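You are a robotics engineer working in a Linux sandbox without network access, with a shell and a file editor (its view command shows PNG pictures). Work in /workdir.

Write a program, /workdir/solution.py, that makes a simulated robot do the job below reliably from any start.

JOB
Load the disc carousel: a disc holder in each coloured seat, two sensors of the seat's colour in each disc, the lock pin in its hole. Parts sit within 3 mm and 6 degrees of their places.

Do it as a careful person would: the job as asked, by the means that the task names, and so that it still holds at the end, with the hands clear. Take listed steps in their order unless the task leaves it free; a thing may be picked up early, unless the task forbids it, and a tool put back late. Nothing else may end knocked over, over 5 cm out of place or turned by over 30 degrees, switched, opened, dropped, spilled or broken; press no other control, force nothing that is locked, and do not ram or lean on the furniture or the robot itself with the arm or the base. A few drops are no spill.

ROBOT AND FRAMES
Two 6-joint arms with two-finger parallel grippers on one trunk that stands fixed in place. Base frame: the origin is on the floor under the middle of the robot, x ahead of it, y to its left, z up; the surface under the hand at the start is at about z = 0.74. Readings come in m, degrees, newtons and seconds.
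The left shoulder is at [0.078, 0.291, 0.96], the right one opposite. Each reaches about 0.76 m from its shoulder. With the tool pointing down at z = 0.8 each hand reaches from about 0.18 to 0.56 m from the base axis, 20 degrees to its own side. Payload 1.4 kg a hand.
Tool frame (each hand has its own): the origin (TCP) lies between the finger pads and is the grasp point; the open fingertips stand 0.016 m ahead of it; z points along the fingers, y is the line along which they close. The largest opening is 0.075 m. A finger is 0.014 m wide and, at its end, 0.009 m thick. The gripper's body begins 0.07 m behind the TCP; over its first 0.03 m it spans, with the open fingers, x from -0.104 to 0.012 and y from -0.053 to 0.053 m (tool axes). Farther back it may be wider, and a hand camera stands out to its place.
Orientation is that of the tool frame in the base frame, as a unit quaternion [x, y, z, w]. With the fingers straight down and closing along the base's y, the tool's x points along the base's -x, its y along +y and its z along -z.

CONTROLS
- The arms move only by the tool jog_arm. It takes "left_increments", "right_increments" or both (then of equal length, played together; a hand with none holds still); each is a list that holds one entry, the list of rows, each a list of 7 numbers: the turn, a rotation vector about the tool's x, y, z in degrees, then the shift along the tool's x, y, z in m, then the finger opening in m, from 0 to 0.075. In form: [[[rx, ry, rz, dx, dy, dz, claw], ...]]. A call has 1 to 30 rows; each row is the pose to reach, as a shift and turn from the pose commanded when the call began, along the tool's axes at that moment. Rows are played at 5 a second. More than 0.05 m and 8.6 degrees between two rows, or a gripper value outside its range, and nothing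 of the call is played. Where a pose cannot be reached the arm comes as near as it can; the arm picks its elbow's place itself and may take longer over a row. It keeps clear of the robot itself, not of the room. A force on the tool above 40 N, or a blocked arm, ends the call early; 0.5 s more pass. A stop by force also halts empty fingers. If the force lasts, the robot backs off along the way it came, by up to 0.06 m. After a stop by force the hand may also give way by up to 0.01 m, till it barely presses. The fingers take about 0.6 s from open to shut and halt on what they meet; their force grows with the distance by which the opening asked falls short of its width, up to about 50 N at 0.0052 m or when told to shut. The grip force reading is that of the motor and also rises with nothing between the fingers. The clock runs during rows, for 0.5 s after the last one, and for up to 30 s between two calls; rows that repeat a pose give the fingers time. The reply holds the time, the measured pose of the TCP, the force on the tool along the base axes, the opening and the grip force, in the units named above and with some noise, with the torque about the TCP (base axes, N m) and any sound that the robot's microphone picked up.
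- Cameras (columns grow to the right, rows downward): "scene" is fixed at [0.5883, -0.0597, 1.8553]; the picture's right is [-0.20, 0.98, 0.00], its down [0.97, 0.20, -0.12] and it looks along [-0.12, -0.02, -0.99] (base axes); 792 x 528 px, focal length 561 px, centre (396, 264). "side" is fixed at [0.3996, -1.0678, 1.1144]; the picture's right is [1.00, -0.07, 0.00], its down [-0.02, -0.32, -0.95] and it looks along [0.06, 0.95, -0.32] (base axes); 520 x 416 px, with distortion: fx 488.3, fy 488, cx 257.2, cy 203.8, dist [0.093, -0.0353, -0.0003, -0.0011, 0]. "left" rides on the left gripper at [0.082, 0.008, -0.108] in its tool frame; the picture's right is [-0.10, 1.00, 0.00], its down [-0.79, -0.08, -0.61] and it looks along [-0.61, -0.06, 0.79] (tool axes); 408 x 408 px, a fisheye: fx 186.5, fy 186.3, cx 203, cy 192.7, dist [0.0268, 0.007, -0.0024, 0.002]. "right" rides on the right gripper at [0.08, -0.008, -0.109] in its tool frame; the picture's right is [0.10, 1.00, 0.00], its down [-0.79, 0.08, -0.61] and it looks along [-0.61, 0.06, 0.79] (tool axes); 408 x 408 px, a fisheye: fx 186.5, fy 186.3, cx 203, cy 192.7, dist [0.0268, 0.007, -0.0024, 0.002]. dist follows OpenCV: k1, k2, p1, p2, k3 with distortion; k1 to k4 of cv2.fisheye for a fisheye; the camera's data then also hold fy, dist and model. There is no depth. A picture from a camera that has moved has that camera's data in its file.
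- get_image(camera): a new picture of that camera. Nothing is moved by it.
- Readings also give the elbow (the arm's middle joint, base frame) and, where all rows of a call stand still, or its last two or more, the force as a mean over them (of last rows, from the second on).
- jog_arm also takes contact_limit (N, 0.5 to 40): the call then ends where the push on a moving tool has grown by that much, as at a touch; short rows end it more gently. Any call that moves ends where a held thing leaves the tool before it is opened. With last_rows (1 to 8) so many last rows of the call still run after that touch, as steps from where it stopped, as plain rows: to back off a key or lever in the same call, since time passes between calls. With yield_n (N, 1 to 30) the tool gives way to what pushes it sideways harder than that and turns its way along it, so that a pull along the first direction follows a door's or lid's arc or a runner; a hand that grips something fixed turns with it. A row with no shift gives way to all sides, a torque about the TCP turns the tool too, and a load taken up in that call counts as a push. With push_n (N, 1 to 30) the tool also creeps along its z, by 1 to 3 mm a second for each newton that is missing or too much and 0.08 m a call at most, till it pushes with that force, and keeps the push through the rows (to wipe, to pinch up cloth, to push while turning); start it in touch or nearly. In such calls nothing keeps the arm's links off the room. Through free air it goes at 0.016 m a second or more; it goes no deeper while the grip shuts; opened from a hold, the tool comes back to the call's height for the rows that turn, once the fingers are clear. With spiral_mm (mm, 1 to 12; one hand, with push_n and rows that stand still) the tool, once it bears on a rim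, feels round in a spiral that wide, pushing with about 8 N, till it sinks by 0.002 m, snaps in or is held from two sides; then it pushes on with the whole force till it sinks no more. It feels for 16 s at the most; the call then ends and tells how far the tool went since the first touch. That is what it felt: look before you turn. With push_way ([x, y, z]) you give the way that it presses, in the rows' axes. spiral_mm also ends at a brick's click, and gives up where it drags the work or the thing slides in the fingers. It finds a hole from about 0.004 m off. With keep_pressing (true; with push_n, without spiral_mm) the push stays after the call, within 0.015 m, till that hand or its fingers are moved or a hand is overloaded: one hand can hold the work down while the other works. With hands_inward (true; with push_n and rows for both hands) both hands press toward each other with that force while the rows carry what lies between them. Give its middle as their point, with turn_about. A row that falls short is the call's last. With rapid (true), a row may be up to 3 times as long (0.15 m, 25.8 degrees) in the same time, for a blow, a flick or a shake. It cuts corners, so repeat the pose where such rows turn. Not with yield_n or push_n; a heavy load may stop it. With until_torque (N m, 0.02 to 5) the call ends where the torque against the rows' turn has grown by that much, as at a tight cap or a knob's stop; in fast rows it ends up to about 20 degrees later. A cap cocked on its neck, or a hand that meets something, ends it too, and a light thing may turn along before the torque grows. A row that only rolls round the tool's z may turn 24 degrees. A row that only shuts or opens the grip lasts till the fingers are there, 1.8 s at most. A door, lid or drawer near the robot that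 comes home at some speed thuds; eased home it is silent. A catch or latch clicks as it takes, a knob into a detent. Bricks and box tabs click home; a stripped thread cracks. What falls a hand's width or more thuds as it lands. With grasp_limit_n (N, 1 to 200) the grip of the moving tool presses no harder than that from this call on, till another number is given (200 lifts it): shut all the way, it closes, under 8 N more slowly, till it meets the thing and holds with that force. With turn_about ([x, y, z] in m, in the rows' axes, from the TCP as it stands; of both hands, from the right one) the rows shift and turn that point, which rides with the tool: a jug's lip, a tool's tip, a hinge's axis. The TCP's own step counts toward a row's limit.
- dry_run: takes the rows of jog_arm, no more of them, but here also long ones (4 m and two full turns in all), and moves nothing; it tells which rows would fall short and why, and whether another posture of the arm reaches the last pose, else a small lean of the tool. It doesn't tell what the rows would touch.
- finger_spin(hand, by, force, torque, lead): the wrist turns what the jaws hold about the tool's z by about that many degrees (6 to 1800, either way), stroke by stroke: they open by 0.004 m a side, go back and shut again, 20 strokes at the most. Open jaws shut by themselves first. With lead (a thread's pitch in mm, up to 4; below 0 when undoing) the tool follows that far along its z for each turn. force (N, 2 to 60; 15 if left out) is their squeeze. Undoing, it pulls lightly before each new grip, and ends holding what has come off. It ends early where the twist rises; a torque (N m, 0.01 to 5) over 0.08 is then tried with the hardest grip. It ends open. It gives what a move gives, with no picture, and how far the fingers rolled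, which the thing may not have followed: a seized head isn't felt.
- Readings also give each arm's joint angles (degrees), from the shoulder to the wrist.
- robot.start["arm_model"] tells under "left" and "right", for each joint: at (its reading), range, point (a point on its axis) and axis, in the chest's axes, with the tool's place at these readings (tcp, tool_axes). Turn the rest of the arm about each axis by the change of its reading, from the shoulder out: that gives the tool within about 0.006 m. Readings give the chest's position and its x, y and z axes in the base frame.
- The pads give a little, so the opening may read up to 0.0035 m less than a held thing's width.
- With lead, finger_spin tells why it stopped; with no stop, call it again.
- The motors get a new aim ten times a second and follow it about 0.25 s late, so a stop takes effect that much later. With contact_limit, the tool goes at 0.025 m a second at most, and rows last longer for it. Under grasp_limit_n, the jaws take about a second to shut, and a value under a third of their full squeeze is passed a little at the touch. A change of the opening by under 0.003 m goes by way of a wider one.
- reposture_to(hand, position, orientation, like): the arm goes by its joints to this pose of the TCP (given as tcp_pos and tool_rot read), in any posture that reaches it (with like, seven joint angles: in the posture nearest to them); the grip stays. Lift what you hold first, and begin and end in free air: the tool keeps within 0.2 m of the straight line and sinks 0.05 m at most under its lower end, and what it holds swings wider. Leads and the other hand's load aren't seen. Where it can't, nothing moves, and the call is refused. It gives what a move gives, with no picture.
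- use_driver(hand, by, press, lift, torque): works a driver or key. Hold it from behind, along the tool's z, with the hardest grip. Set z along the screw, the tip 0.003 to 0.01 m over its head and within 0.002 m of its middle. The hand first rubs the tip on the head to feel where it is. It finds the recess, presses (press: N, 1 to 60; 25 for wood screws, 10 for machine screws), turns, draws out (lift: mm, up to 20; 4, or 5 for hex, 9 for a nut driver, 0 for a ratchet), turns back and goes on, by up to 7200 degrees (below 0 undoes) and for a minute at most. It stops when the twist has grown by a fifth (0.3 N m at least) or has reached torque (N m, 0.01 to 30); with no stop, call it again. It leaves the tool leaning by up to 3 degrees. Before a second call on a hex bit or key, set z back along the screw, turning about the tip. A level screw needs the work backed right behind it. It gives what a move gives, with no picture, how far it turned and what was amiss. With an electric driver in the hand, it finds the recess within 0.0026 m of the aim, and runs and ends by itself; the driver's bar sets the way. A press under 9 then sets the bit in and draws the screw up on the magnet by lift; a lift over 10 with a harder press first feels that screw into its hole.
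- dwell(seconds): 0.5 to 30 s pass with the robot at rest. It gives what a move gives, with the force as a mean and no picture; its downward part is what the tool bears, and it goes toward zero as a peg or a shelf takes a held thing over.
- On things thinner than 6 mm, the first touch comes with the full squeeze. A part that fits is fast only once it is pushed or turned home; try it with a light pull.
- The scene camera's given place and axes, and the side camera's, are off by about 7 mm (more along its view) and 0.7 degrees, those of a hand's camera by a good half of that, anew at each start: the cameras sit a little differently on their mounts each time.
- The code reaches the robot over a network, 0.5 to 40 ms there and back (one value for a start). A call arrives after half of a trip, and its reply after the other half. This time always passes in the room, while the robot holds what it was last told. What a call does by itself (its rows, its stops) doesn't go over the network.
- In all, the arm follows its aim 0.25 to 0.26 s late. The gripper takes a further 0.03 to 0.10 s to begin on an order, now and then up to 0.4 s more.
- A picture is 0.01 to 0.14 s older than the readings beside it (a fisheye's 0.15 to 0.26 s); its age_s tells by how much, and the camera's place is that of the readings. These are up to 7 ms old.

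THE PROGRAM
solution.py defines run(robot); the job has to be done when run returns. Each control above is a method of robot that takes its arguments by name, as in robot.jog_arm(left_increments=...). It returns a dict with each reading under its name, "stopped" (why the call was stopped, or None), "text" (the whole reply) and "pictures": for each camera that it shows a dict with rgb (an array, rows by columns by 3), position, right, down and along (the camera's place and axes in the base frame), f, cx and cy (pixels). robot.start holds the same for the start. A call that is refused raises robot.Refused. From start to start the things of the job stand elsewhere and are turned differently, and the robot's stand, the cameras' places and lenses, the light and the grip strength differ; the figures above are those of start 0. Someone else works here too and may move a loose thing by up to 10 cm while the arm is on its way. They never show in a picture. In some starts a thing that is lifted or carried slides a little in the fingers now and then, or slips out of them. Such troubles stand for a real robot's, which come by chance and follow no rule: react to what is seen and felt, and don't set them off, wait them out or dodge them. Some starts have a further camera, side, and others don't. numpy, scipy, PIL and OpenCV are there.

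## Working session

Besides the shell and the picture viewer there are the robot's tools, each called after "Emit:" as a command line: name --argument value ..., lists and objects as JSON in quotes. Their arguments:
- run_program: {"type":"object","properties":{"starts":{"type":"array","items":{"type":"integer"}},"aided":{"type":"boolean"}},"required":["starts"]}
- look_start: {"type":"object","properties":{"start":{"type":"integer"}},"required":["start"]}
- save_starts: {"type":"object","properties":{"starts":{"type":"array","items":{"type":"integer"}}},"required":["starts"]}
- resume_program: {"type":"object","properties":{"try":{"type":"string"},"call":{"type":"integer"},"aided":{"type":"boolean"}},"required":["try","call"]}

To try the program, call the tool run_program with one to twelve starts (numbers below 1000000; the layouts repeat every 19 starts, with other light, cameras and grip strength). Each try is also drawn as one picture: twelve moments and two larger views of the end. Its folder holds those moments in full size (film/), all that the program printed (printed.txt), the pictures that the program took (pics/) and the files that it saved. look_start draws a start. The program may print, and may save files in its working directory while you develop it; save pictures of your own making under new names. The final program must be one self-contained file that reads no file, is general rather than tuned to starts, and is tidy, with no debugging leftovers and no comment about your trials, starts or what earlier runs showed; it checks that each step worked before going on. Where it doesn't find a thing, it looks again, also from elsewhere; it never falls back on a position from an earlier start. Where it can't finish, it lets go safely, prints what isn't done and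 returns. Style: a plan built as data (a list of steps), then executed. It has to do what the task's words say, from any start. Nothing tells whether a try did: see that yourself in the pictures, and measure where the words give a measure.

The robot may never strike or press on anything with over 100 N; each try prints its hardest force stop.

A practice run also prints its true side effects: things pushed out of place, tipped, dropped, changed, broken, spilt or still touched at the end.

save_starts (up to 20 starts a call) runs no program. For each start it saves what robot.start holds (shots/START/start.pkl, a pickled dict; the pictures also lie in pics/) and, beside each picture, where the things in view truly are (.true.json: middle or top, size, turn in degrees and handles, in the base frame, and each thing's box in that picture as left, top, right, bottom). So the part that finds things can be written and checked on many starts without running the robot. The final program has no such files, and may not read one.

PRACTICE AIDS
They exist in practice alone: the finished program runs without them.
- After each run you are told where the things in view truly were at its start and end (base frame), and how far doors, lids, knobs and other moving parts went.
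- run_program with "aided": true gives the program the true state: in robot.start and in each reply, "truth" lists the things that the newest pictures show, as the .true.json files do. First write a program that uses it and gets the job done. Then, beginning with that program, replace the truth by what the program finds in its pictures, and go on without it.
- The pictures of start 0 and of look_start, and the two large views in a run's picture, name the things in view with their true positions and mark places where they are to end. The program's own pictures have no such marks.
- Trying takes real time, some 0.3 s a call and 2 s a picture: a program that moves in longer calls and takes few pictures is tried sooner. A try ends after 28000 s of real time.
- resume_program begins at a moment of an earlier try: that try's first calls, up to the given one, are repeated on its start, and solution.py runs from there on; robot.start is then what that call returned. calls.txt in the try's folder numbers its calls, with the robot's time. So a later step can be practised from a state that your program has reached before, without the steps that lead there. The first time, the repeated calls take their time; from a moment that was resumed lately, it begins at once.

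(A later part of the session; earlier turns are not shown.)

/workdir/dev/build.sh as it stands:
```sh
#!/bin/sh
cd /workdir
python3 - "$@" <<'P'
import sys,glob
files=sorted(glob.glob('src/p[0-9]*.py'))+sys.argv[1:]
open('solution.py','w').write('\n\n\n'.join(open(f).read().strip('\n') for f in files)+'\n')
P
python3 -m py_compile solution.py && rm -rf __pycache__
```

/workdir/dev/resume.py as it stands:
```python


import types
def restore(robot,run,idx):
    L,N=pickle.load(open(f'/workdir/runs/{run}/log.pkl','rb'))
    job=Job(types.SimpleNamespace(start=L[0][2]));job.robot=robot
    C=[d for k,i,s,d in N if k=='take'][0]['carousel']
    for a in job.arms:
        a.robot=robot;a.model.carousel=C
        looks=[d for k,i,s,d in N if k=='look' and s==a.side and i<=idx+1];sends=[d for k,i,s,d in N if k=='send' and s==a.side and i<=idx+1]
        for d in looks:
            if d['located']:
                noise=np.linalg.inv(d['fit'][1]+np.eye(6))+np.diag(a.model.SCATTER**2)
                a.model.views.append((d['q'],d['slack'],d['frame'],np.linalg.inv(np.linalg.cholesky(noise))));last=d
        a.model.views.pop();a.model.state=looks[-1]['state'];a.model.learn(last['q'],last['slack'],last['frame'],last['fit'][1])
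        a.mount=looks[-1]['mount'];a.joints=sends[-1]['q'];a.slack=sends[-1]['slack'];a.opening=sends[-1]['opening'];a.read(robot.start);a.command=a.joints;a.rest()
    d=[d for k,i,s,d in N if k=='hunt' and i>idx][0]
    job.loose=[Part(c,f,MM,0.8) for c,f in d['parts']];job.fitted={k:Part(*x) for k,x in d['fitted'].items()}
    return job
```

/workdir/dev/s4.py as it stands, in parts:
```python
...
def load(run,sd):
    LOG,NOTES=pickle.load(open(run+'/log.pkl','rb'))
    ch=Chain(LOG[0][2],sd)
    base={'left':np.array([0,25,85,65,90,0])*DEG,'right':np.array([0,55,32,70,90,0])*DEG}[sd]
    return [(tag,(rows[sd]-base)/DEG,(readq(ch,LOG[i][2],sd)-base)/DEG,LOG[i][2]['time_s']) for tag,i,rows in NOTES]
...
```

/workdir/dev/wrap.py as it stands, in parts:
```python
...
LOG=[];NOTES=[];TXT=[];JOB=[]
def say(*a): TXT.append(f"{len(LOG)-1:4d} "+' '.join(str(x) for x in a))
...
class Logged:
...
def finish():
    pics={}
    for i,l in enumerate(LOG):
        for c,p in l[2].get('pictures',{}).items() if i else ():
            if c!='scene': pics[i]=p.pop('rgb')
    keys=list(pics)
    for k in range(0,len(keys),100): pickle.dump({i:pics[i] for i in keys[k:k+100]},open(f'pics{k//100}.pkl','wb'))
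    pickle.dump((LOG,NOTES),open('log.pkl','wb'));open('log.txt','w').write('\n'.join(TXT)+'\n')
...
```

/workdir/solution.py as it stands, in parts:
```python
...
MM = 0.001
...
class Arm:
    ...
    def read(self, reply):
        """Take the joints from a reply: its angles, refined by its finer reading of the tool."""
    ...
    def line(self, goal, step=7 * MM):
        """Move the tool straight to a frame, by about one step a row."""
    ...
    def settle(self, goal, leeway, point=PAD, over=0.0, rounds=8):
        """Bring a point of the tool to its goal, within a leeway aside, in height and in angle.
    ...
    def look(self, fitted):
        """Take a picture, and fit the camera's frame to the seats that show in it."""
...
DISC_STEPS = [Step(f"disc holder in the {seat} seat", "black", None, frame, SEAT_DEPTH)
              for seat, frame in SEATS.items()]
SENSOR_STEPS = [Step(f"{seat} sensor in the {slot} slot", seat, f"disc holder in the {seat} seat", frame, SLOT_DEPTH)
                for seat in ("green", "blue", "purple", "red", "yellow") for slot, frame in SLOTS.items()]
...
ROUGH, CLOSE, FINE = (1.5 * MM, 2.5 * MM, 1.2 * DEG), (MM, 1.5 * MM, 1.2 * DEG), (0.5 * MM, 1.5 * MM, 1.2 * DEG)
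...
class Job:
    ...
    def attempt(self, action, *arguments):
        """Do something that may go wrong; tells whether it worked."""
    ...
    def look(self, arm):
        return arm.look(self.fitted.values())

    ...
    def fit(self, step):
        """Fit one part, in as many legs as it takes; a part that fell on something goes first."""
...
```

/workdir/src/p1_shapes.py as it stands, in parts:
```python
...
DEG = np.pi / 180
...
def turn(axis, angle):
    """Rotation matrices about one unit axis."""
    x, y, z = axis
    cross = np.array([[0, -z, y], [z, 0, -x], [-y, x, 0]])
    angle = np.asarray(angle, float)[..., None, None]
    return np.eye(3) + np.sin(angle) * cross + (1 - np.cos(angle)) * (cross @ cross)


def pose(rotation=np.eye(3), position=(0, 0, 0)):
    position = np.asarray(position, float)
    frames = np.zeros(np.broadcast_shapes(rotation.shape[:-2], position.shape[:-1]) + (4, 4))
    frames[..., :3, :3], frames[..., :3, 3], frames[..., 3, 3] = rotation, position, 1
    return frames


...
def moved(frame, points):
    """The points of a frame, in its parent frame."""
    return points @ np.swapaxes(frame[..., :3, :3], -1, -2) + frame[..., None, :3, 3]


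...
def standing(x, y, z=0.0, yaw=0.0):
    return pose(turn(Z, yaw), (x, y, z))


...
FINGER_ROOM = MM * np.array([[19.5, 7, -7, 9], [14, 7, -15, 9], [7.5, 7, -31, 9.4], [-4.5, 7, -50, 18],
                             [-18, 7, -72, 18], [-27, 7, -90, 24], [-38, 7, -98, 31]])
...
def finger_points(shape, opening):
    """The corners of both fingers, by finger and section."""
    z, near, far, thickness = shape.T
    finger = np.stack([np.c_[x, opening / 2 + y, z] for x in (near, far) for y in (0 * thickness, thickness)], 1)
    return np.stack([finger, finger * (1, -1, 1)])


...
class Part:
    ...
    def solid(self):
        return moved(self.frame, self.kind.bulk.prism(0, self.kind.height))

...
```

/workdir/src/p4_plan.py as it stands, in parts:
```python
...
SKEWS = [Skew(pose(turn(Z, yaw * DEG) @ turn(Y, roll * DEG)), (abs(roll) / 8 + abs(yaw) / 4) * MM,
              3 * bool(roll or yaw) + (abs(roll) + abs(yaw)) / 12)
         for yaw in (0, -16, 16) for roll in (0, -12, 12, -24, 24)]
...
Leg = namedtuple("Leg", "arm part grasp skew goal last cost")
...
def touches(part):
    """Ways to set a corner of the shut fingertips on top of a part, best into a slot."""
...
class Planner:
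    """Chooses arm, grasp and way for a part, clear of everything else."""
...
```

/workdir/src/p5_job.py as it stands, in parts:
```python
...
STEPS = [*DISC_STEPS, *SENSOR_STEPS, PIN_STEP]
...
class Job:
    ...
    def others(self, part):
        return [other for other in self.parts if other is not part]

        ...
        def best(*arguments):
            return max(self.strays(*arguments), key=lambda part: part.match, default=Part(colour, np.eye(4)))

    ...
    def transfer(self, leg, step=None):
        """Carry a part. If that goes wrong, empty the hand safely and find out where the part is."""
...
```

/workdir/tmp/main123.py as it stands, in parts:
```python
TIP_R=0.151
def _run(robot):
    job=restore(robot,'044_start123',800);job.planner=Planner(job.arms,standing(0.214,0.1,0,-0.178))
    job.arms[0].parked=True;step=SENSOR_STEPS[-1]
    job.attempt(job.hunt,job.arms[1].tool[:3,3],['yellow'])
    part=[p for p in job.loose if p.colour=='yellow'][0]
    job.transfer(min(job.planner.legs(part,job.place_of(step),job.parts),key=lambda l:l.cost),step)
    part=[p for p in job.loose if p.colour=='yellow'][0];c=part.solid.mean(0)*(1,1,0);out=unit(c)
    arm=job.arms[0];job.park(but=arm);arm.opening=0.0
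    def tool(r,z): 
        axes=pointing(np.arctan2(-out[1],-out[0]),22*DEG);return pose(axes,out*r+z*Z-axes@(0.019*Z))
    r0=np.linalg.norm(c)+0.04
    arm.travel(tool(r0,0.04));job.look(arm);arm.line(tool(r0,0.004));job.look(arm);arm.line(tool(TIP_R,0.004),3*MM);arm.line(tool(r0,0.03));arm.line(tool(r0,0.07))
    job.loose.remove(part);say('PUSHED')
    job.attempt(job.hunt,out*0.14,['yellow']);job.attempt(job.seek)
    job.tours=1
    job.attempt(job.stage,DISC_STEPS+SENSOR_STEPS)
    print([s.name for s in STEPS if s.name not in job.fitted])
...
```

```bash
cd /workdir; grep -nE "PUSHED|STEP|TAKE|DRAG|DOWN|HUNT|stray|TROUBLE|GAVE|TEXT|RECOG|SITS|sits red" runs/047_start123/log.txt | cut -c1-200
```

```text
4:  14   stray yel_[-73.9 -167.5 5.5][-1.0, 0.0, 0.0]/0.88
5:  14  HUNT [-56.5 -132.0 195.9] ['yellow'] found ['yel_[-73.9 -167.5 5.5][-1.0, 0.0, 0.0]/0.88']
6:  14  TAKE right yel_[-73.9 -167.5 5.5][-1.0, 0.0, 0.0]/0.88  tilt 20 w [36.0] pad [-7.5 -2.7 18.0] skew [0. 0.] cost 11.6 last False
20:  26  DOWN yel_[-114.5 129.5 5.5][-1.0, 0.0, 0.0]/0.00 tilt 20
38:  54   stray yel_[-114.0 129.9 5.5][1.0, 0.0, 0.0]/0.93
39:  54  HUNT [-115.5 116.9 55.0] ['yellow'] found ['yel_[-114.0 129.9 5.5][1.0, 0.0, 0.0]/0.93']
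46:  64 PUSHED
50:  76   stray yel_[-113.9 129.9 5.5][-1.0, -0.0, 0.0]/0.91
51:  76   stray yel[-119.2 122.1 29.0]-132/0.19
52:  76  HUNT [-98.6 99.4 0.0] ['yellow'] found ['yel_[-113.9 129.9 5.5][-1.0, -0.0, 0.0]/0.91']
53:  76 STEP yellow sensor in the outer slot loose 2
54:  76  TAKE left yel_[-113.9 129.9 5.5][-1.0, -0.0, 0.0]/0.91  tilt -20 w [25.0] pad [-11.3 0.0 35.1] skew [0. 0.] cost 6.8 last False
68:  89  DOWN yel_[-117.2 190.6 5.5][-1.0, 0.0, 0.0]/0.00 tilt -20
83: 114   stray yel_[-118.0 190.8 5.5][1.0, -0.0, -0.0]/0.95
84: 114  HUNT [-117.2 200.4 61.2] ['yellow'] found ['yel_[-118.0 190.8 5.5][1.0, -0.0, -0.0]/0.95']
85: 114  TAKE left yel_[-118.0 190.8 5.5][1.0, -0.0, -0.0]/0.95  tilt 50 w [25.0] pad [5.1 0.0 37.1] skew [0. 0.] cost 4.7 last False
99: 128  DOWN yel[-120.0 165.0 29.0]45/0.00 tilt -40
113: 144  TAKE left yel[-119.3 166.0 29.0]46/0.00  tilt 16 w [25.1] pad [0.0 0.0 33.6] skew [0. 0.] cost 2.4 last True
154: 180   NOT SITS black off [0.8 -0.2 -0.0][0.0 0.0 -0.2]
156: 180   NOT SITS black off [0.2 -0.2 -0.0][0.0 0.0 -1.1]
160: 180   NOT SITS green off [-0.0 -0.0 -0.0][0.0 0.0 0.3]
162: 180   NOT SITS green off [0.6 -0.2 0.0][0.0 0.0 0.1]
172: 180   sits red off [0.3 0.6 0.0][0.0 0.0 -1.3]
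174: 180   NOT SITS red off [-2.0 -0.1 -0.0][0.0 0.0 -0.3]
189: 186   NOT SITS red off [-2.0 -0.1 -0.0][0.0 0.0 -0.3]
192: 190   NOT SITS red off [-2.0 -0.1 -0.0][0.0 0.0 -0.3]
195: 194   NOT SITS red off [-4.3 0.5 -0.0][0.0 0.0 -0.7]
198: 198   NOT SITS red off [-2.9 4.4 -0.0][0.0 0.0 -0.4]
199: 198 TROUBLE no longer in place: red sensor in the outer slot
203: 212  HUNT [-120.0 0.0 0.0] ['red'] found []
207: 228   stray red_[21.5 62.6 78.6][-1.0, 0.0, -0.0]/0.33
208: 228   stray red_[21.7 86.7 80.1][0.0, 1.0, -0.0]/0.17
212: 240   stray red_[23.4 70.5 87.8][1.0, 0.0, -0.0]/0.34
213: 240   stray red_[23.7 70.9 88.5][-1.0, 0.0, 0.0]/0.37
214: 240  HUNT [140.0 0.0 0.0] ['red'] found []
218: 254  HUNT [-120.0 -240.0 0.0] ['red'] found []
222: 268  HUNT [-120.0 240.0 0.0] ['red'] found []
226: 283  HUNT [140.0 -240.0 0.0] ['red'] found []
230: 298   stray red_[54.4 121.5 59.7][-0.0, 1.0, -0.0]/0.18
231: 298  HUNT [140.0 240.0 0.0] ['red'] found []
235: 312  HUNT [-120.0 -480.0 0.0] ['red'] found []
239: 326  HUNT [-120.0 480.0 0.0] ['red'] found []
243: 341  HUNT [140.0 -480.0 0.0] ['red'] found []
247: 356  HUNT [140.0 480.0 0.0] ['red'] found []
248: 356 STEP red sensor in the outer slot loose 1
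249: 356 GAVE UP ['ora[-152.4 -433.5 33.8]0/0.80']
256: 363   NOT SITS black off [0.8 -0.2 -0.0][0.0 0.0 -0.2]
258: 363   NOT SITS black off [0.2 -0.2 -0.0][0.0 0.0 -1.1]
262: 363   NOT SITS green off [-0.0 -0.0 -0.0][0.0 0.0 0.3]
264: 363   NOT SITS green off [0.6 -0.2 0.0][0.0 0.0 0.1]
274: 363   sits red off [0.3 0.5 0.0][0.0 0.0 -1.7]
291: 383  HUNT [-120.0 0.0 0.0] ['red'] found []
295: 399   stray red_[21.1 61.9 78.0][-1.0, -0.0, 0.0]/0.21
296: 399   stray red_[24.0 86.3 73.6][-0.0, 1.0, -0.0]/0.17
300: 411   stray red_[22.2 64.9 81.6][-1.0, 0.0, 0.0]/0.42
301: 411   stray red_[27.4 85.1 80.9][-1.0, -0.0, 0.0]/0.27
302: 411  HUNT [140.0 0.0 0.0] ['red'] found ['red_[22.2 64.9 81.6][-1.0, 0.0, 0.0]/0.42']
```

```bash
cd /workdir && sed -n 40,46p runs/047_start123/log.txt | cut -c1-150; python3 - <<'E'
s=open('/workdir/tmp/main123.py').read()
s=s.replace("arm.line(tool(r0,0.004));job.look(arm);arm.line(tool(TIP_R,0.004),3*MM)","arm.line(tool(r0,0.002));job.look(arm);arm.settle(tool(r0,0.001),ROUGH);arm.line(tool(TIP_R,-0.001),3*MM);job.look(arm)")
s=s.replace("job.attempt(job.hunt,out*0.14,['yellow']);job.attempt(job.seek)\n    job.tours=1\n    job.attempt(job.stage,DISC_STEPS+SENSOR_STEPS)","job.tours=1;job.attempt(job.hunt,out*0.14,['yellow']);job.attempt(job.seek)\n    job.fit(step)")
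s=s.replace("TIP_R=0.151","TIP_R=0.147")
open('/workdir/tmp/main123.py','w').write(s)
E
sh dev/build.sh dev/wrap.py dev/resume.py tmp/main123.py; tail -25 solution.py | head -18
```

```text
  58   look l True 33 0.8 tip moved [-0.7 0.2 -0.4] q [32, 16, 133, 9, 84, -14]
  59   line z [21.6] miss [-1.0 0.7 -0.7] F [0.2, 0.9, 3.2]
  61   look l False 5 0.5 tip moved [0.3 -0.5 0.7] q [32, 23, 136, -1, 84, -14]
  62   line z [21.6] miss [-38.9 38.6 -1.3] F [-7.9, 8.3, 13.1]
  63   line z [47.6] miss [1.7 -0.9 1.4] F [2.8, -1.8, -1.2]
  64   line z [87.6] miss [-1.5 1.1 -0.3] F [0.7, 0.9, -2.9]
  64 PUSHED
    return job


TIP_R=0.147
def _run(robot):
    job=restore(robot,'044_start123',800);job.planner=Planner(job.arms,standing(0.214,0.1,0,-0.178))
    job.arms[0].parked=True;step=SENSOR_STEPS[-1]
    job.attempt(job.hunt,job.arms[1].tool[:3,3],['yellow'])
    part=[p for p in job.loose if p.colour=='yellow'][0]
    job.transfer(min(job.planner.legs(part,job.place_of(step),job.parts),key=lambda l:l.cost),step)
    part=[p for p in job.loose if p.colour=='yellow'][0];c=part.solid.mean(0)*(1,1,0);out=unit(c)
    arm=job.arms[0];job.park(but=arm);arm.opening=0.0
    def tool(r,z): 
        axes=pointing(np.arctan2(-out[1],-out[0]),22*DEG);return pose(axes,out*r+z*Z-axes@(0.019*Z))
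    r0=np.linalg.norm(c)+0.04
    arm.travel(tool(r0,0.04));job.look(arm);arm.line(tool(r0,0.002));job.look(arm);arm.settle(tool(r0,0.001),ROUGH);arm.line(tool(TIP_R,-0.001),3*MM);job.look(arm);arm.line(tool(r0,0.03));arm.line(tool(r0,0.07))
    job.loose.remove(part);say('PUSHED')
    job.tours=1;job.attempt(job.hunt,out*0.14,['yellow']);job.attempt(job.seek)
```

Emit:
resume_program --try "044_start123" --call 800

```text
start 123: the program ran to its end; ended at 1483 s after 183 calls; force stops 0; side effects: none; picture: runs/048_start123/film.png
truly, at the start (base frame, m): disc holder middle [0.339, 0.335, 0.75], turned 68.0 degrees; green-top sensor middle [0.391, -0.141, 0.758], turned -159.0 degrees; green-top sensor middle [0.594, -0.467, 0.758], turned 99.0 degrees; disc holder middle [0.49, 0.147, 0.75], turned -38.0 degrees; blue-top sensor middle [0.452, -0.522, 0.758], turned -179.0 degrees; blue-top sensor middle [0.648, -0.415, 0.758], turned -110.0 degrees; disc holder middle [0.584, 0.227, 0.75], turned 75.0 degrees; purple-top sensor middle [0.636, -0.28, 0.758], turned -145.0 degrees; purple-top sensor middle [0.323, -0.19, 0.758], turned 170.0 degrees; disc holder middle [0.476, 0.324, 0.75], turned -126.0 degrees; red-top sensor middle [0.695, -0.262, 0.758], turned 72.0 degrees; red-top sensor middle [0.331, -0.077, 0.758], turned -31.0 degrees; disc holder middle [0.609, 0.134, 0.75], turned 178.0 degrees; yellow-top sensor middle [0.59, -0.14, 0.758], turned -91.0 degrees; yellow-top sensor middle [0.32, -0.337, 0.758], turned 39.0 degrees; lock pin middle [0.328, -0.452, 0.763], turned -70.0 degrees
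truly, at the end (base frame, m): disc holder middle [0.407, 0.033, 0.796], turned -126.0 degrees; green-top sensor middle [0.394, -0.081, 0.815], turned -55.0 degrees; green-top sensor middle [0.415, -0.066, 0.815], turned 125.0 degrees; disc holder middle [0.406, -0.073, 0.796], turned -55.0 degrees; blue-top sensor middle [0.504, -0.095, 0.815], turned -162.0 degrees; blue-top sensor middle [0.512, -0.12, 0.815], turned 19.0 degrees; disc holder middle [0.569, -0.019, 0.796], turned 90.0 degrees; purple-top sensor middle [0.584, -0.019, 0.815], turned 92.0 degrees; purple-top sensor middle [0.558, -0.019, 0.815], turned 91.0 degrees; disc holder middle [0.507, 0.066, 0.796], turned 162.0 degrees; red-top sensor middle [0.508, 0.072, 0.815], turned 162.0 degrees; red-top sensor middle [0.503, 0.052, 0.816], turned -18.0 degrees; disc holder middle [0.508, -0.106, 0.796], turned 17.0 degrees; yellow-top sensor middle [0.396, 0.042, 0.815], turned -126.0 degrees; yellow-top sensor middle [0.415, 0.027, 0.815], turned 54.0 degrees; lock pin middle [0.328, -0.452, 0.763], turned -70.0 degrees
['lock pin in its hole']
```

```bash
cd /workdir; sed -n 40,48p runs/048_start123/log.txt | cut -c1-150; grep -nE "PUSHED|STEP|TAKE|DRAG|DOWN|HUNT|stray|TROUBLE|GAVE|TEXT|RECOG|SITS|sits red" runs/048_start123/log.txt | cut -c1-200
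```

```text
  54  HUNT [-116.4 116.0 58.9] ['yellow'] found ['yel_[-115.3 129.3 5.5][1.0, -0.0, 0.0]/0.94']
  58   look l True 34 0.81 tip moved [-0.2 0.5 -0.5] q [32, 16, 134, 8, 84, -13]
  59   line z [19.6] miss [-0.5 1.9 0.9] F [-1.0, 1.0, 6.3]
  61   look l False 4 0.5 tip moved [0.2 -0.6 0.9] q [32, 22, 136, -1, 85, -13]
  68   settle True 7 [-0.4 1.3 2.8] -> [-0.5 0.8 2.5][0.3 0.2 0.1]
  69   line z [16.6] miss [-41.6 41.7 3.0] F [-8.2, 9.7, 18.1]
  71   look l False 0 0.0 tip moved [-1.7 1.4 1.1] q [34, 30, 121, 19, 88, -11]
  72   line z [47.6] miss [1.2 -0.9 2.3] F [3.3, -3.2, -1.3]
  73   line z [87.6] miss [-1.3 0.9 -0.3] F [-0.9, -0.9, -3.0]
4:  14   stray yel_[-73.8 -167.4 5.5][-1.0, -0.0, -0.0]/0.88
5:  14   stray yel_[-77.9 -156.6 29.5][-0.36, 0.35, 0.87]/0.15
6:  14  HUNT [-56.4 -131.9 195.4] ['yellow'] found ['yel_[-73.8 -167.4 5.5][-1.0, -0.0, -0.0]/0.88']
7:  14  TAKE right yel_[-73.8 -167.4 5.5][-1.0, -0.0, -0.0]/0.88  tilt 20 w [36.0] pad [-7.5 -2.7 18.0] skew [0. 0.] cost 11.6 last False
21:  27  DOWN yel_[-114.5 129.5 5.5][-1.0, 0.0, 0.0]/0.00 tilt 20
39:  54   stray yel_[-115.3 129.3 5.5][1.0, -0.0, 0.0]/0.94
40:  54  HUNT [-116.4 116.0 58.9] ['yellow'] found ['yel_[-115.3 129.3 5.5][1.0, -0.0, 0.0]/0.94']
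49:  73 PUSHED
53:  85   stray yel_[-115.2 129.3 5.5][-1.0, -0.0, 0.0]/0.91
54:  85   stray yel[-121.0 120.5 29.0]-125/0.17
55:  85   stray yel[-112.0 132.5 29.0]14/0.17
56:  85  HUNT [-99.4 98.6 0.0] ['yellow'] found ['yel_[-115.2 129.3 5.5][-1.0, -0.0, 0.0]/0.91']
57:  85 STEP yellow sensor in the outer slot loose 2
58:  85  TAKE left yel_[-115.2 129.3 5.5][-1.0, -0.0, 0.0]/0.91  tilt -10 w [25.0] pad [-7.9 0.0 32.4] skew [0. 0.] cost 6.6 last False
72:  98  DOWN yel_[-117.2 190.6 5.5][-1.0, 0.0, 0.0]/0.00 tilt -10
87: 122   stray yel_[-116.9 190.3 5.5][-1.0, -0.0, -0.0]/0.94
88: 122  HUNT [-118.9 196.6 58.9] ['yellow'] found ['yel_[-116.9 190.3 5.5][-1.0, -0.0, -0.0]/0.94']
89: 122  TAKE left yel_[-116.9 190.3 5.5][-1.0, -0.0, -0.0]/0.94  tilt 50 w [25.0] pad [-5.1 0.0 37.1] skew [0. 0.] cost 4.7 last False
103: 134  DOWN yel[-120.0 165.0 29.0]30/0.00 tilt -40
117: 149  TAKE left yel[-120.6 167.1 29.0]30/0.00  tilt 16 w [25.1] pad [0.0 0.0 33.6] skew [0. 0.] cost 2.4 last True
```

```bash
cd /workdir && cat > tmp/main123.py <<'E'
def _run(robot):
    job=restore(robot,'044_start123',800);job.planner=Planner(job.arms,standing(0.214,0.1,0,-0.178))
    job.arms[0].parked=True;step=SENSOR_STEPS[-1]
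    job.attempt(job.hunt,job.arms[1].tool[:3,3],['yellow'])
    part=[p for p in job.loose if p.colour=='yellow'][0];c=part.solid.mean(0)*(1,1,0);others=job.others(part)
    grasps=touches(part);best=None
    for r in np.arange(126,150,2)*MM:
        for b in np.arange(-130,-85,5)*DEG:
            shift=r*(turn(Z,b)@X)-c;path=pose(position=np.linspace(0,1,3)[:,None]*shift)@part.frame
            if abs((c+shift)[1])<0.104: continue
            for arm in job.arms[1:]:
                costs=job.planner.costs(arm,path[-1:],grasps,others)[0];ks=np.argsort(costs)[:30]
                if costs.min()>25: continue
                way=job.planner.costs(arm,path,[grasps[k] for k in ks],others).max(0)
                if way.min()<(best[0] if best else 25): best=(way.min(),arm,grasps[ks[way.argmin()]],path[-1],r)
        if best: break
    say('PUSHED to',best[4],best[0]);job.tours=1
    job.transfer(Leg(best[1],part,best[2],SKEWS[0],best[3],False,best[0]),step);job.planner.failures.clear()
    job.fit(step)
    print([s.name for s in STEPS if s.name not in job.fitted])
def run(robot):
    LOG.append(('start',{},robot.start,0))
    try: _run(Logged(robot))
    except Exception: print(traceback.format_exc(limit=-4))
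    finally: finish()
E
sh dev/build.sh dev/wrap.py dev/resume.py tmp/main123.py
```

```text
(no output)
```

Emit:
resume_program --try "044_start123" --call 800

```text
start 123: the program ran to its end; ended at 1414 s after 140 calls; force stops 0; side effects: none; picture: runs/049_start123/film.png
truly, at the start (base frame, m): disc holder middle [0.339, 0.335, 0.75], turned 68.0 degrees; green-top sensor middle [0.391, -0.141, 0.758], turned -159.0 degrees; green-top sensor middle [0.594, -0.467, 0.758], turned 99.0 degrees; disc holder middle [0.49, 0.147, 0.75], turned -38.0 degrees; blue-top sensor middle [0.452, -0.522, 0.758], turned -179.0 degrees; blue-top sensor middle [0.648, -0.415, 0.758], turned -110.0 degrees; disc holder middle [0.584, 0.227, 0.75], turned 75.0 degrees; purple-top sensor middle [0.636, -0.28, 0.758], turned -145.0 degrees; purple-top sensor middle [0.323, -0.19, 0.758], turned 170.0 degrees; disc holder middle [0.476, 0.324, 0.75], turned -126.0 degrees; red-top sensor middle [0.695, -0.262, 0.758], turned 72.0 degrees; red-top sensor middle [0.331, -0.077, 0.758], turned -31.0 degrees; disc holder middle [0.609, 0.134, 0.75], turned 178.0 degrees; yellow-top sensor middle [0.59, -0.14, 0.758], turned -91.0 degrees; yellow-top sensor middle [0.32, -0.337, 0.758], turned 39.0 degrees; lock pin middle [0.328, -0.452, 0.763], turned -70.0 degrees
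truly, at the end (base frame, m): disc holder middle [0.407, 0.034, 0.796], turned -126.0 degrees; green-top sensor middle [0.394, -0.081, 0.815], turned -55.0 degrees; green-top sensor middle [0.415, -0.066, 0.815], turned 125.0 degrees; disc holder middle [0.406, -0.073, 0.796], turned -55.0 degrees; blue-top sensor middle [0.504, -0.095, 0.815], turned -162.0 degrees; blue-top sensor middle [0.512, -0.12, 0.815], turned 19.0 degrees; disc holder middle [0.569, -0.019, 0.796], turned 90.0 degrees; purple-top sensor middle [0.584, -0.019, 0.815], turned 92.0 degrees; purple-top sensor middle [0.558, -0.019, 0.815], turned 91.0 degrees; disc holder middle [0.507, 0.066, 0.796], turned 162.0 degrees; red-top sensor middle [0.508, 0.072, 0.815], turned 162.0 degrees; red-top sensor middle [0.503, 0.052, 0.816], turned -18.0 degrees; disc holder middle [0.508, -0.106, 0.796], turned 17.0 degrees; yellow-top sensor middle [0.395, 0.041, 0.815], turned -126.0 degrees; yellow-top sensor middle [0.415, 0.027, 0.815], turned 54.0 degrees; lock pin middle [0.328, -0.452, 0.763], turned -70.0 degrees
['lock pin in its hole']
```

```bash
cd /workdir; grep -nE "PUSHED|STEP|TAKE|DRAG|DOWN|HUNT|stray|TROUBLE|GAVE|TEXT|RECOG|SITS|sits" runs/049_start123/log.txt | cut -c1-200
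```

```text
4:  14   stray yel_[-73.8 -167.4 5.5][-1.0, -0.0, -0.0]/0.90
5:  14   stray yel_[-73.8 -167.3 5.5][-1.0, 0.0, 0.0]/0.90
6:  14  HUNT [-56.7 -131.4 195.8] ['yellow'] found ['yel_[-73.8 -167.3 5.5][-1.0, 0.0, 0.0]/0.90']
7:  14 PUSHED to 0.134 15.452298651121385
8:  14  DRAG right yel_[-73.8 -167.3 5.5][-1.0, 0.0, 0.0]/0.90 by [72.8 31.2 0.0] tilt 16 cost 15.5
20:  37   stray yel_[-73.9 -167.5 5.5][-1.0, -0.0, 0.0]/0.92
21:  37   stray yel_[-73.9 -167.5 5.5][1.0, -0.0, -0.0]/0.93
22:  37  HUNT [-66.9 -173.5 63.5] ['yellow'] found ['yel_[-73.9 -167.5 5.5][1.0, -0.0, -0.0]/0.93']
23:  37 STEP yellow sensor in the outer slot loose 2
24:  37  TAKE right yel_[-73.9 -167.5 5.5][1.0, -0.0, -0.0]/0.93  tilt 20 w [36.0] pad [7.5 2.7 18.0] skew [0. 0.] cost 11.8 last False
38:  50  DOWN yel_[-114.5 129.5 5.5][1.0, 0.0, 0.0]/0.00 tilt 20
56:  78   stray yel_[-112.1 131.7 5.5][-1.0, -0.0, 0.0]/0.95
57:  78  HUNT [-113.1 118.0 50.8] ['yellow'] found ['yel_[-112.1 131.7 5.5][-1.0, -0.0, 0.0]/0.95']
58:  78  TAKE left yel_[-112.1 131.7 5.5][-1.0, -0.0, 0.0]/0.95  tilt 50 w [25.0] pad [-5.1 0.0 37.1] skew [0. 0.] cost 6.9 last False
72:  91  DOWN yel[-120.0 165.0 29.0]30/0.00 tilt -40
86: 106  TAKE left yel[-120.2 166.6 29.0]31/0.00  tilt 16 w [25.1] pad [0.0 0.0 33.6] skew [0. 0.] cost 2.4 last True
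121: 140   sits yellow off [-1.4 0.8 0.0][0.0 0.0 -0.1]
```

```bash
cd /workdir && sed -n 8,20p runs/049_start123/log.txt | cut -c1-170; cat > dev/dr1.py <<'E'
from lib import *
LOG,NOTES=pickle.load(open('runs/049_start123/log.pkl','rb'))
for k,i,s,d in NOTES:
    if k=='take' and i<20: print('part',d['frame'].round(3),'\ngrasp tool',(d['frame']@d['grasp']).round(3))
    if k=='send' and 18<=i<=28: print(i-1,(moved(d['tool'],finger_points(FINGER_ROOM[:1],0).reshape(-1,3))*1000).round()[[0,2,4,6]].tolist(),LOG[i-1][2]['right_contact_force'],len(d['cmds']))
E
python3 dev/dr1.py; grep -l "DRAG" runs/0[34]*/log.txt | head -30
```

```text
  14  DRAG right yel_[-73.8 -167.3 5.5][-1.0, 0.0, 0.0]/0.90 by [72.8 31.2 0.0] tilt 16 cost 15.5
  18   look r True 44 0.94 tip moved [-0.4 -0.4 -0.5] q [19, 21, 120, 33, 112, 104]
  18     refit yellow 51/58 [-0.0 -0.3 -0.3][1.9 -0.0 -0.0] at [-102.3 -160.5 5.5] 42.8
  19   line z [45.9] miss [-2.1 0.0 -1.3] F [-1.0, 0.2, 1.8]
  21   look r False 25 0.83 tip moved [-0.0 0.7 0.0] q [19, 27, 120, 27, 112, 106]
  21     refit yellow 49/56 [-0.0 0.3 0.5][0.7 -0.0 -0.0] at [-101.8 -160.4 5.5] 42.4
  22   settle True 1 [-2.4 0.9 -1.3] -> [-0.7 0.1 -1.1][-0.3 0.1 -0.2]
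  23   line z [23.3] miss [-1.2 0.4 8.4] F [-6.3, 0.0, 11.8]
  25   line z [65.2] miss [-2.5 -0.1 -1.6] F [-0.4, -1.1, -2.3]
  29   look r True 178 1.03 tip moved [0.1 1.0 0.1] q [17, 49, 53, 82, 92, -1]
  33   look r True 108 0.97 tip moved [-0.3 -0.1 0.1] q [12, 47, 57, 80, 93, -42]
  37   look r True 202 1.0 tip moved [0.4 -0.8 -0.0] q [22, 46, 57, 80, 92, 40]
  37   stray yel_[-73.9 -167.5 5.5][-1.0, -0.0, 0.0]/0.92
part [[ 0.     0.241  0.971 -0.102]
 [ 0.     0.971 -0.241 -0.16 ]
 [-1.     0.     0.     0.006]
 [ 0.     0.     0.     1.   ]] 
grasp tool [[ 0.     0.966  0.259 -0.071]
 [ 0.961  0.071 -0.266 -0.178]
 [-0.276  0.249 -0.929  0.033]
 [ 0.     0.     0.     1.   ]]
17 [[-78.0, -176.0, 61.0], [-78.0, -189.0, 65.0], [-78.0, -176.0, 61.0], [-78.0, -189.0, 65.0]] [-0.2, -0.5, -0.8] 2
19 [[-73.0, -178.0, 25.0], [-73.0, -191.0, 28.0], [-73.0, -178.0, 25.0], [-73.0, -191.0, 28.0]] [-1.0, 0.2, 1.8] 6
20 [[-73.0, -178.0, 24.0], [-73.0, -191.0, 28.0], [-73.0, -178.0, 24.0], [-73.0, -191.0, 28.0]] [1.3, 0.4, 0.8] 2
22 [[-71.0, -178.0, 25.0], [-71.0, -191.0, 29.0], [-71.0, -178.0, 25.0], [-71.0, -191.0, 29.0]] [-2.1, -0.5, 0.0] 3
23 [[-68.0, -177.0, 12.0], [-69.0, -191.0, 16.0], [-68.0, -177.0, 12.0], [-69.0, -191.0, 16.0]] [-6.3, 0.0, 11.8] 6
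24 [[-65.0, -174.0, 9.0], [-64.0, -187.0, 15.0], [-65.0, -174.0, 9.0], [-64.0, -187.0, 15.0]] [-12.9, -5.2, 16.1] 17
25 [[-67.0, -174.0, 43.0], [-66.0, -187.0, 48.0], [-67.0, -174.0, 43.0], [-66.0, -187.0, 48.0]] [-0.4, -1.1, -2.3] 6
26 [[-34.0, -163.0, 148.0], [-21.0, -159.0, 148.0], [-34.0, -163.0, 148.0], [-21.0, -159.0, 148.0]] [4.1, 1.9, 1.2] 20
runs/032_start35/log.txt
runs/037_start35/log.txt
runs/038_start54/log.txt
runs/039_start73/log.txt
runs/040_start73/log.txt
runs/040_start92/log.txt
runs/041_start111/log.txt
runs/041_start130/log.txt
runs/041_start88/log.txt
runs/044_start126/log.txt
runs/044_start149/log.txt
runs/049_start123/log.txt
```

```bash
cd /workdir && ls && diff -r tmp/src_045 src
```

```text
dev
pics
runs
shots
solution.py
src
start0
tmp
diff -r tmp/src_045/p1_shapes.py src/p1_shapes.py
188c188
< STATION = [*FURNITURE, Obstacle(PLATE, standing(0, 0), PLATE_TOP),
---
> STATION = [*FURNITURE, Obstacle(PLATE, standing(0, 0, PLATE_BOTTOM), PLATE_TOP),
197a198,202
> 
> 
> def met_by(top, obstacles):
>     """The obstacles that a part with its top at some height doesn't pass under."""
>     return [obstacle for obstacle in obstacles if obstacle.frame[2, 3] < max(top, PLATE_BOTTOM - MM)]
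diff -r tmp/src_045/p2_vision.py src/p2_vision.py
462c462
<         lowest, gap = bulk[:, 2].min(), least_gaps(bulk[None], obstacles)[0]
---
>         lowest, gap = bulk[:, 2].min(), least_gaps(bulk[None], met_by(bulk[:, 2].max(), obstacles))[0]
498,499c498,499
<     yaws, scores = np.arange(-25, 25, 0.4) * DEG, []
<     for yaw in yaws:
---
>     best = (-1, None)
>     for yaw in np.arange(-25, 25, 0.4) * DEG:
501,504c501,505
<         scores.append(ndimage.uniform_filter1d(along, round(CARD_WIDTH * np.cos(yaw) / step), mode="constant"))
<     yaw, row, column = peak_of(np.array(scores))
<     x, y, _ = grid[row, column]
<     return standing(x - np.tan(yaws[yaw]) * y, y, 0, yaws[yaw])
---
>         scores = ndimage.uniform_filter1d(along, round(CARD_WIDTH * np.cos(yaw) / step), mode="constant")
>         if scores.max() > best[0]:
>             x, y, _ = grid[peak_of(scores)]
>             best = (scores.max(), standing(x - np.tan(yaw) * y, y, 0, yaw))
>     return best[1]
diff -r tmp/src_045/p4_plan.py src/p4_plan.py
7a8,9
> # So many tool frames are checked at a time, to spare memory.
> BATCH = 300
83c85,87
<     points = [(top, 2)] + [(top + 0.65 * part.kind.head.half.max() * way, 3) for way in turn(Z, HEADINGS[::3]) @ X]
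---
>     outline = (part.solid - top) * (1, 1, 0)
>     farthest = np.unique((turn(Z, HEADINGS[::3]) @ X @ outline.T).argmax(1))
>     points = [(top, 2)] + [(top + 0.68 * corner, 3) for corner in outline[farthest]]
169,170c173,175
<             chosen = np.isfinite(costs) & (strokes == (shut, width)).all(1)
<             if chosen.any():
---
>             places = np.argwhere(np.isfinite(costs) & (strokes == (shut, width)).all(1))
>             for first in range(0, len(places), BATCH):
>                 chosen = tuple(places[first:first + BATCH].T)
259,260c264
<         tall = part.top > PLATE_BOTTOM
<         obstacles = (STATION if tall else FURNITURE) + [other.obstacle for other in others]
---
>         tall, obstacles = part.top > PLATE_BOTTOM, met_by(part.top, STATION + [other.obstacle for other in others])
diff -r tmp/src_045/p5_job.py src/p5_job.py
595c595,596
<                 legs += [leg for part in parts if part.on_table for leg in self.planner.drags(part, self.parts, detour)]
---
>                 low = [part for part in parts if part.on_table or part.top < PLATE_BOTTOM]
>                 legs += [leg for part in low for leg in self.planner.drags(part, self.parts, detour)]
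```

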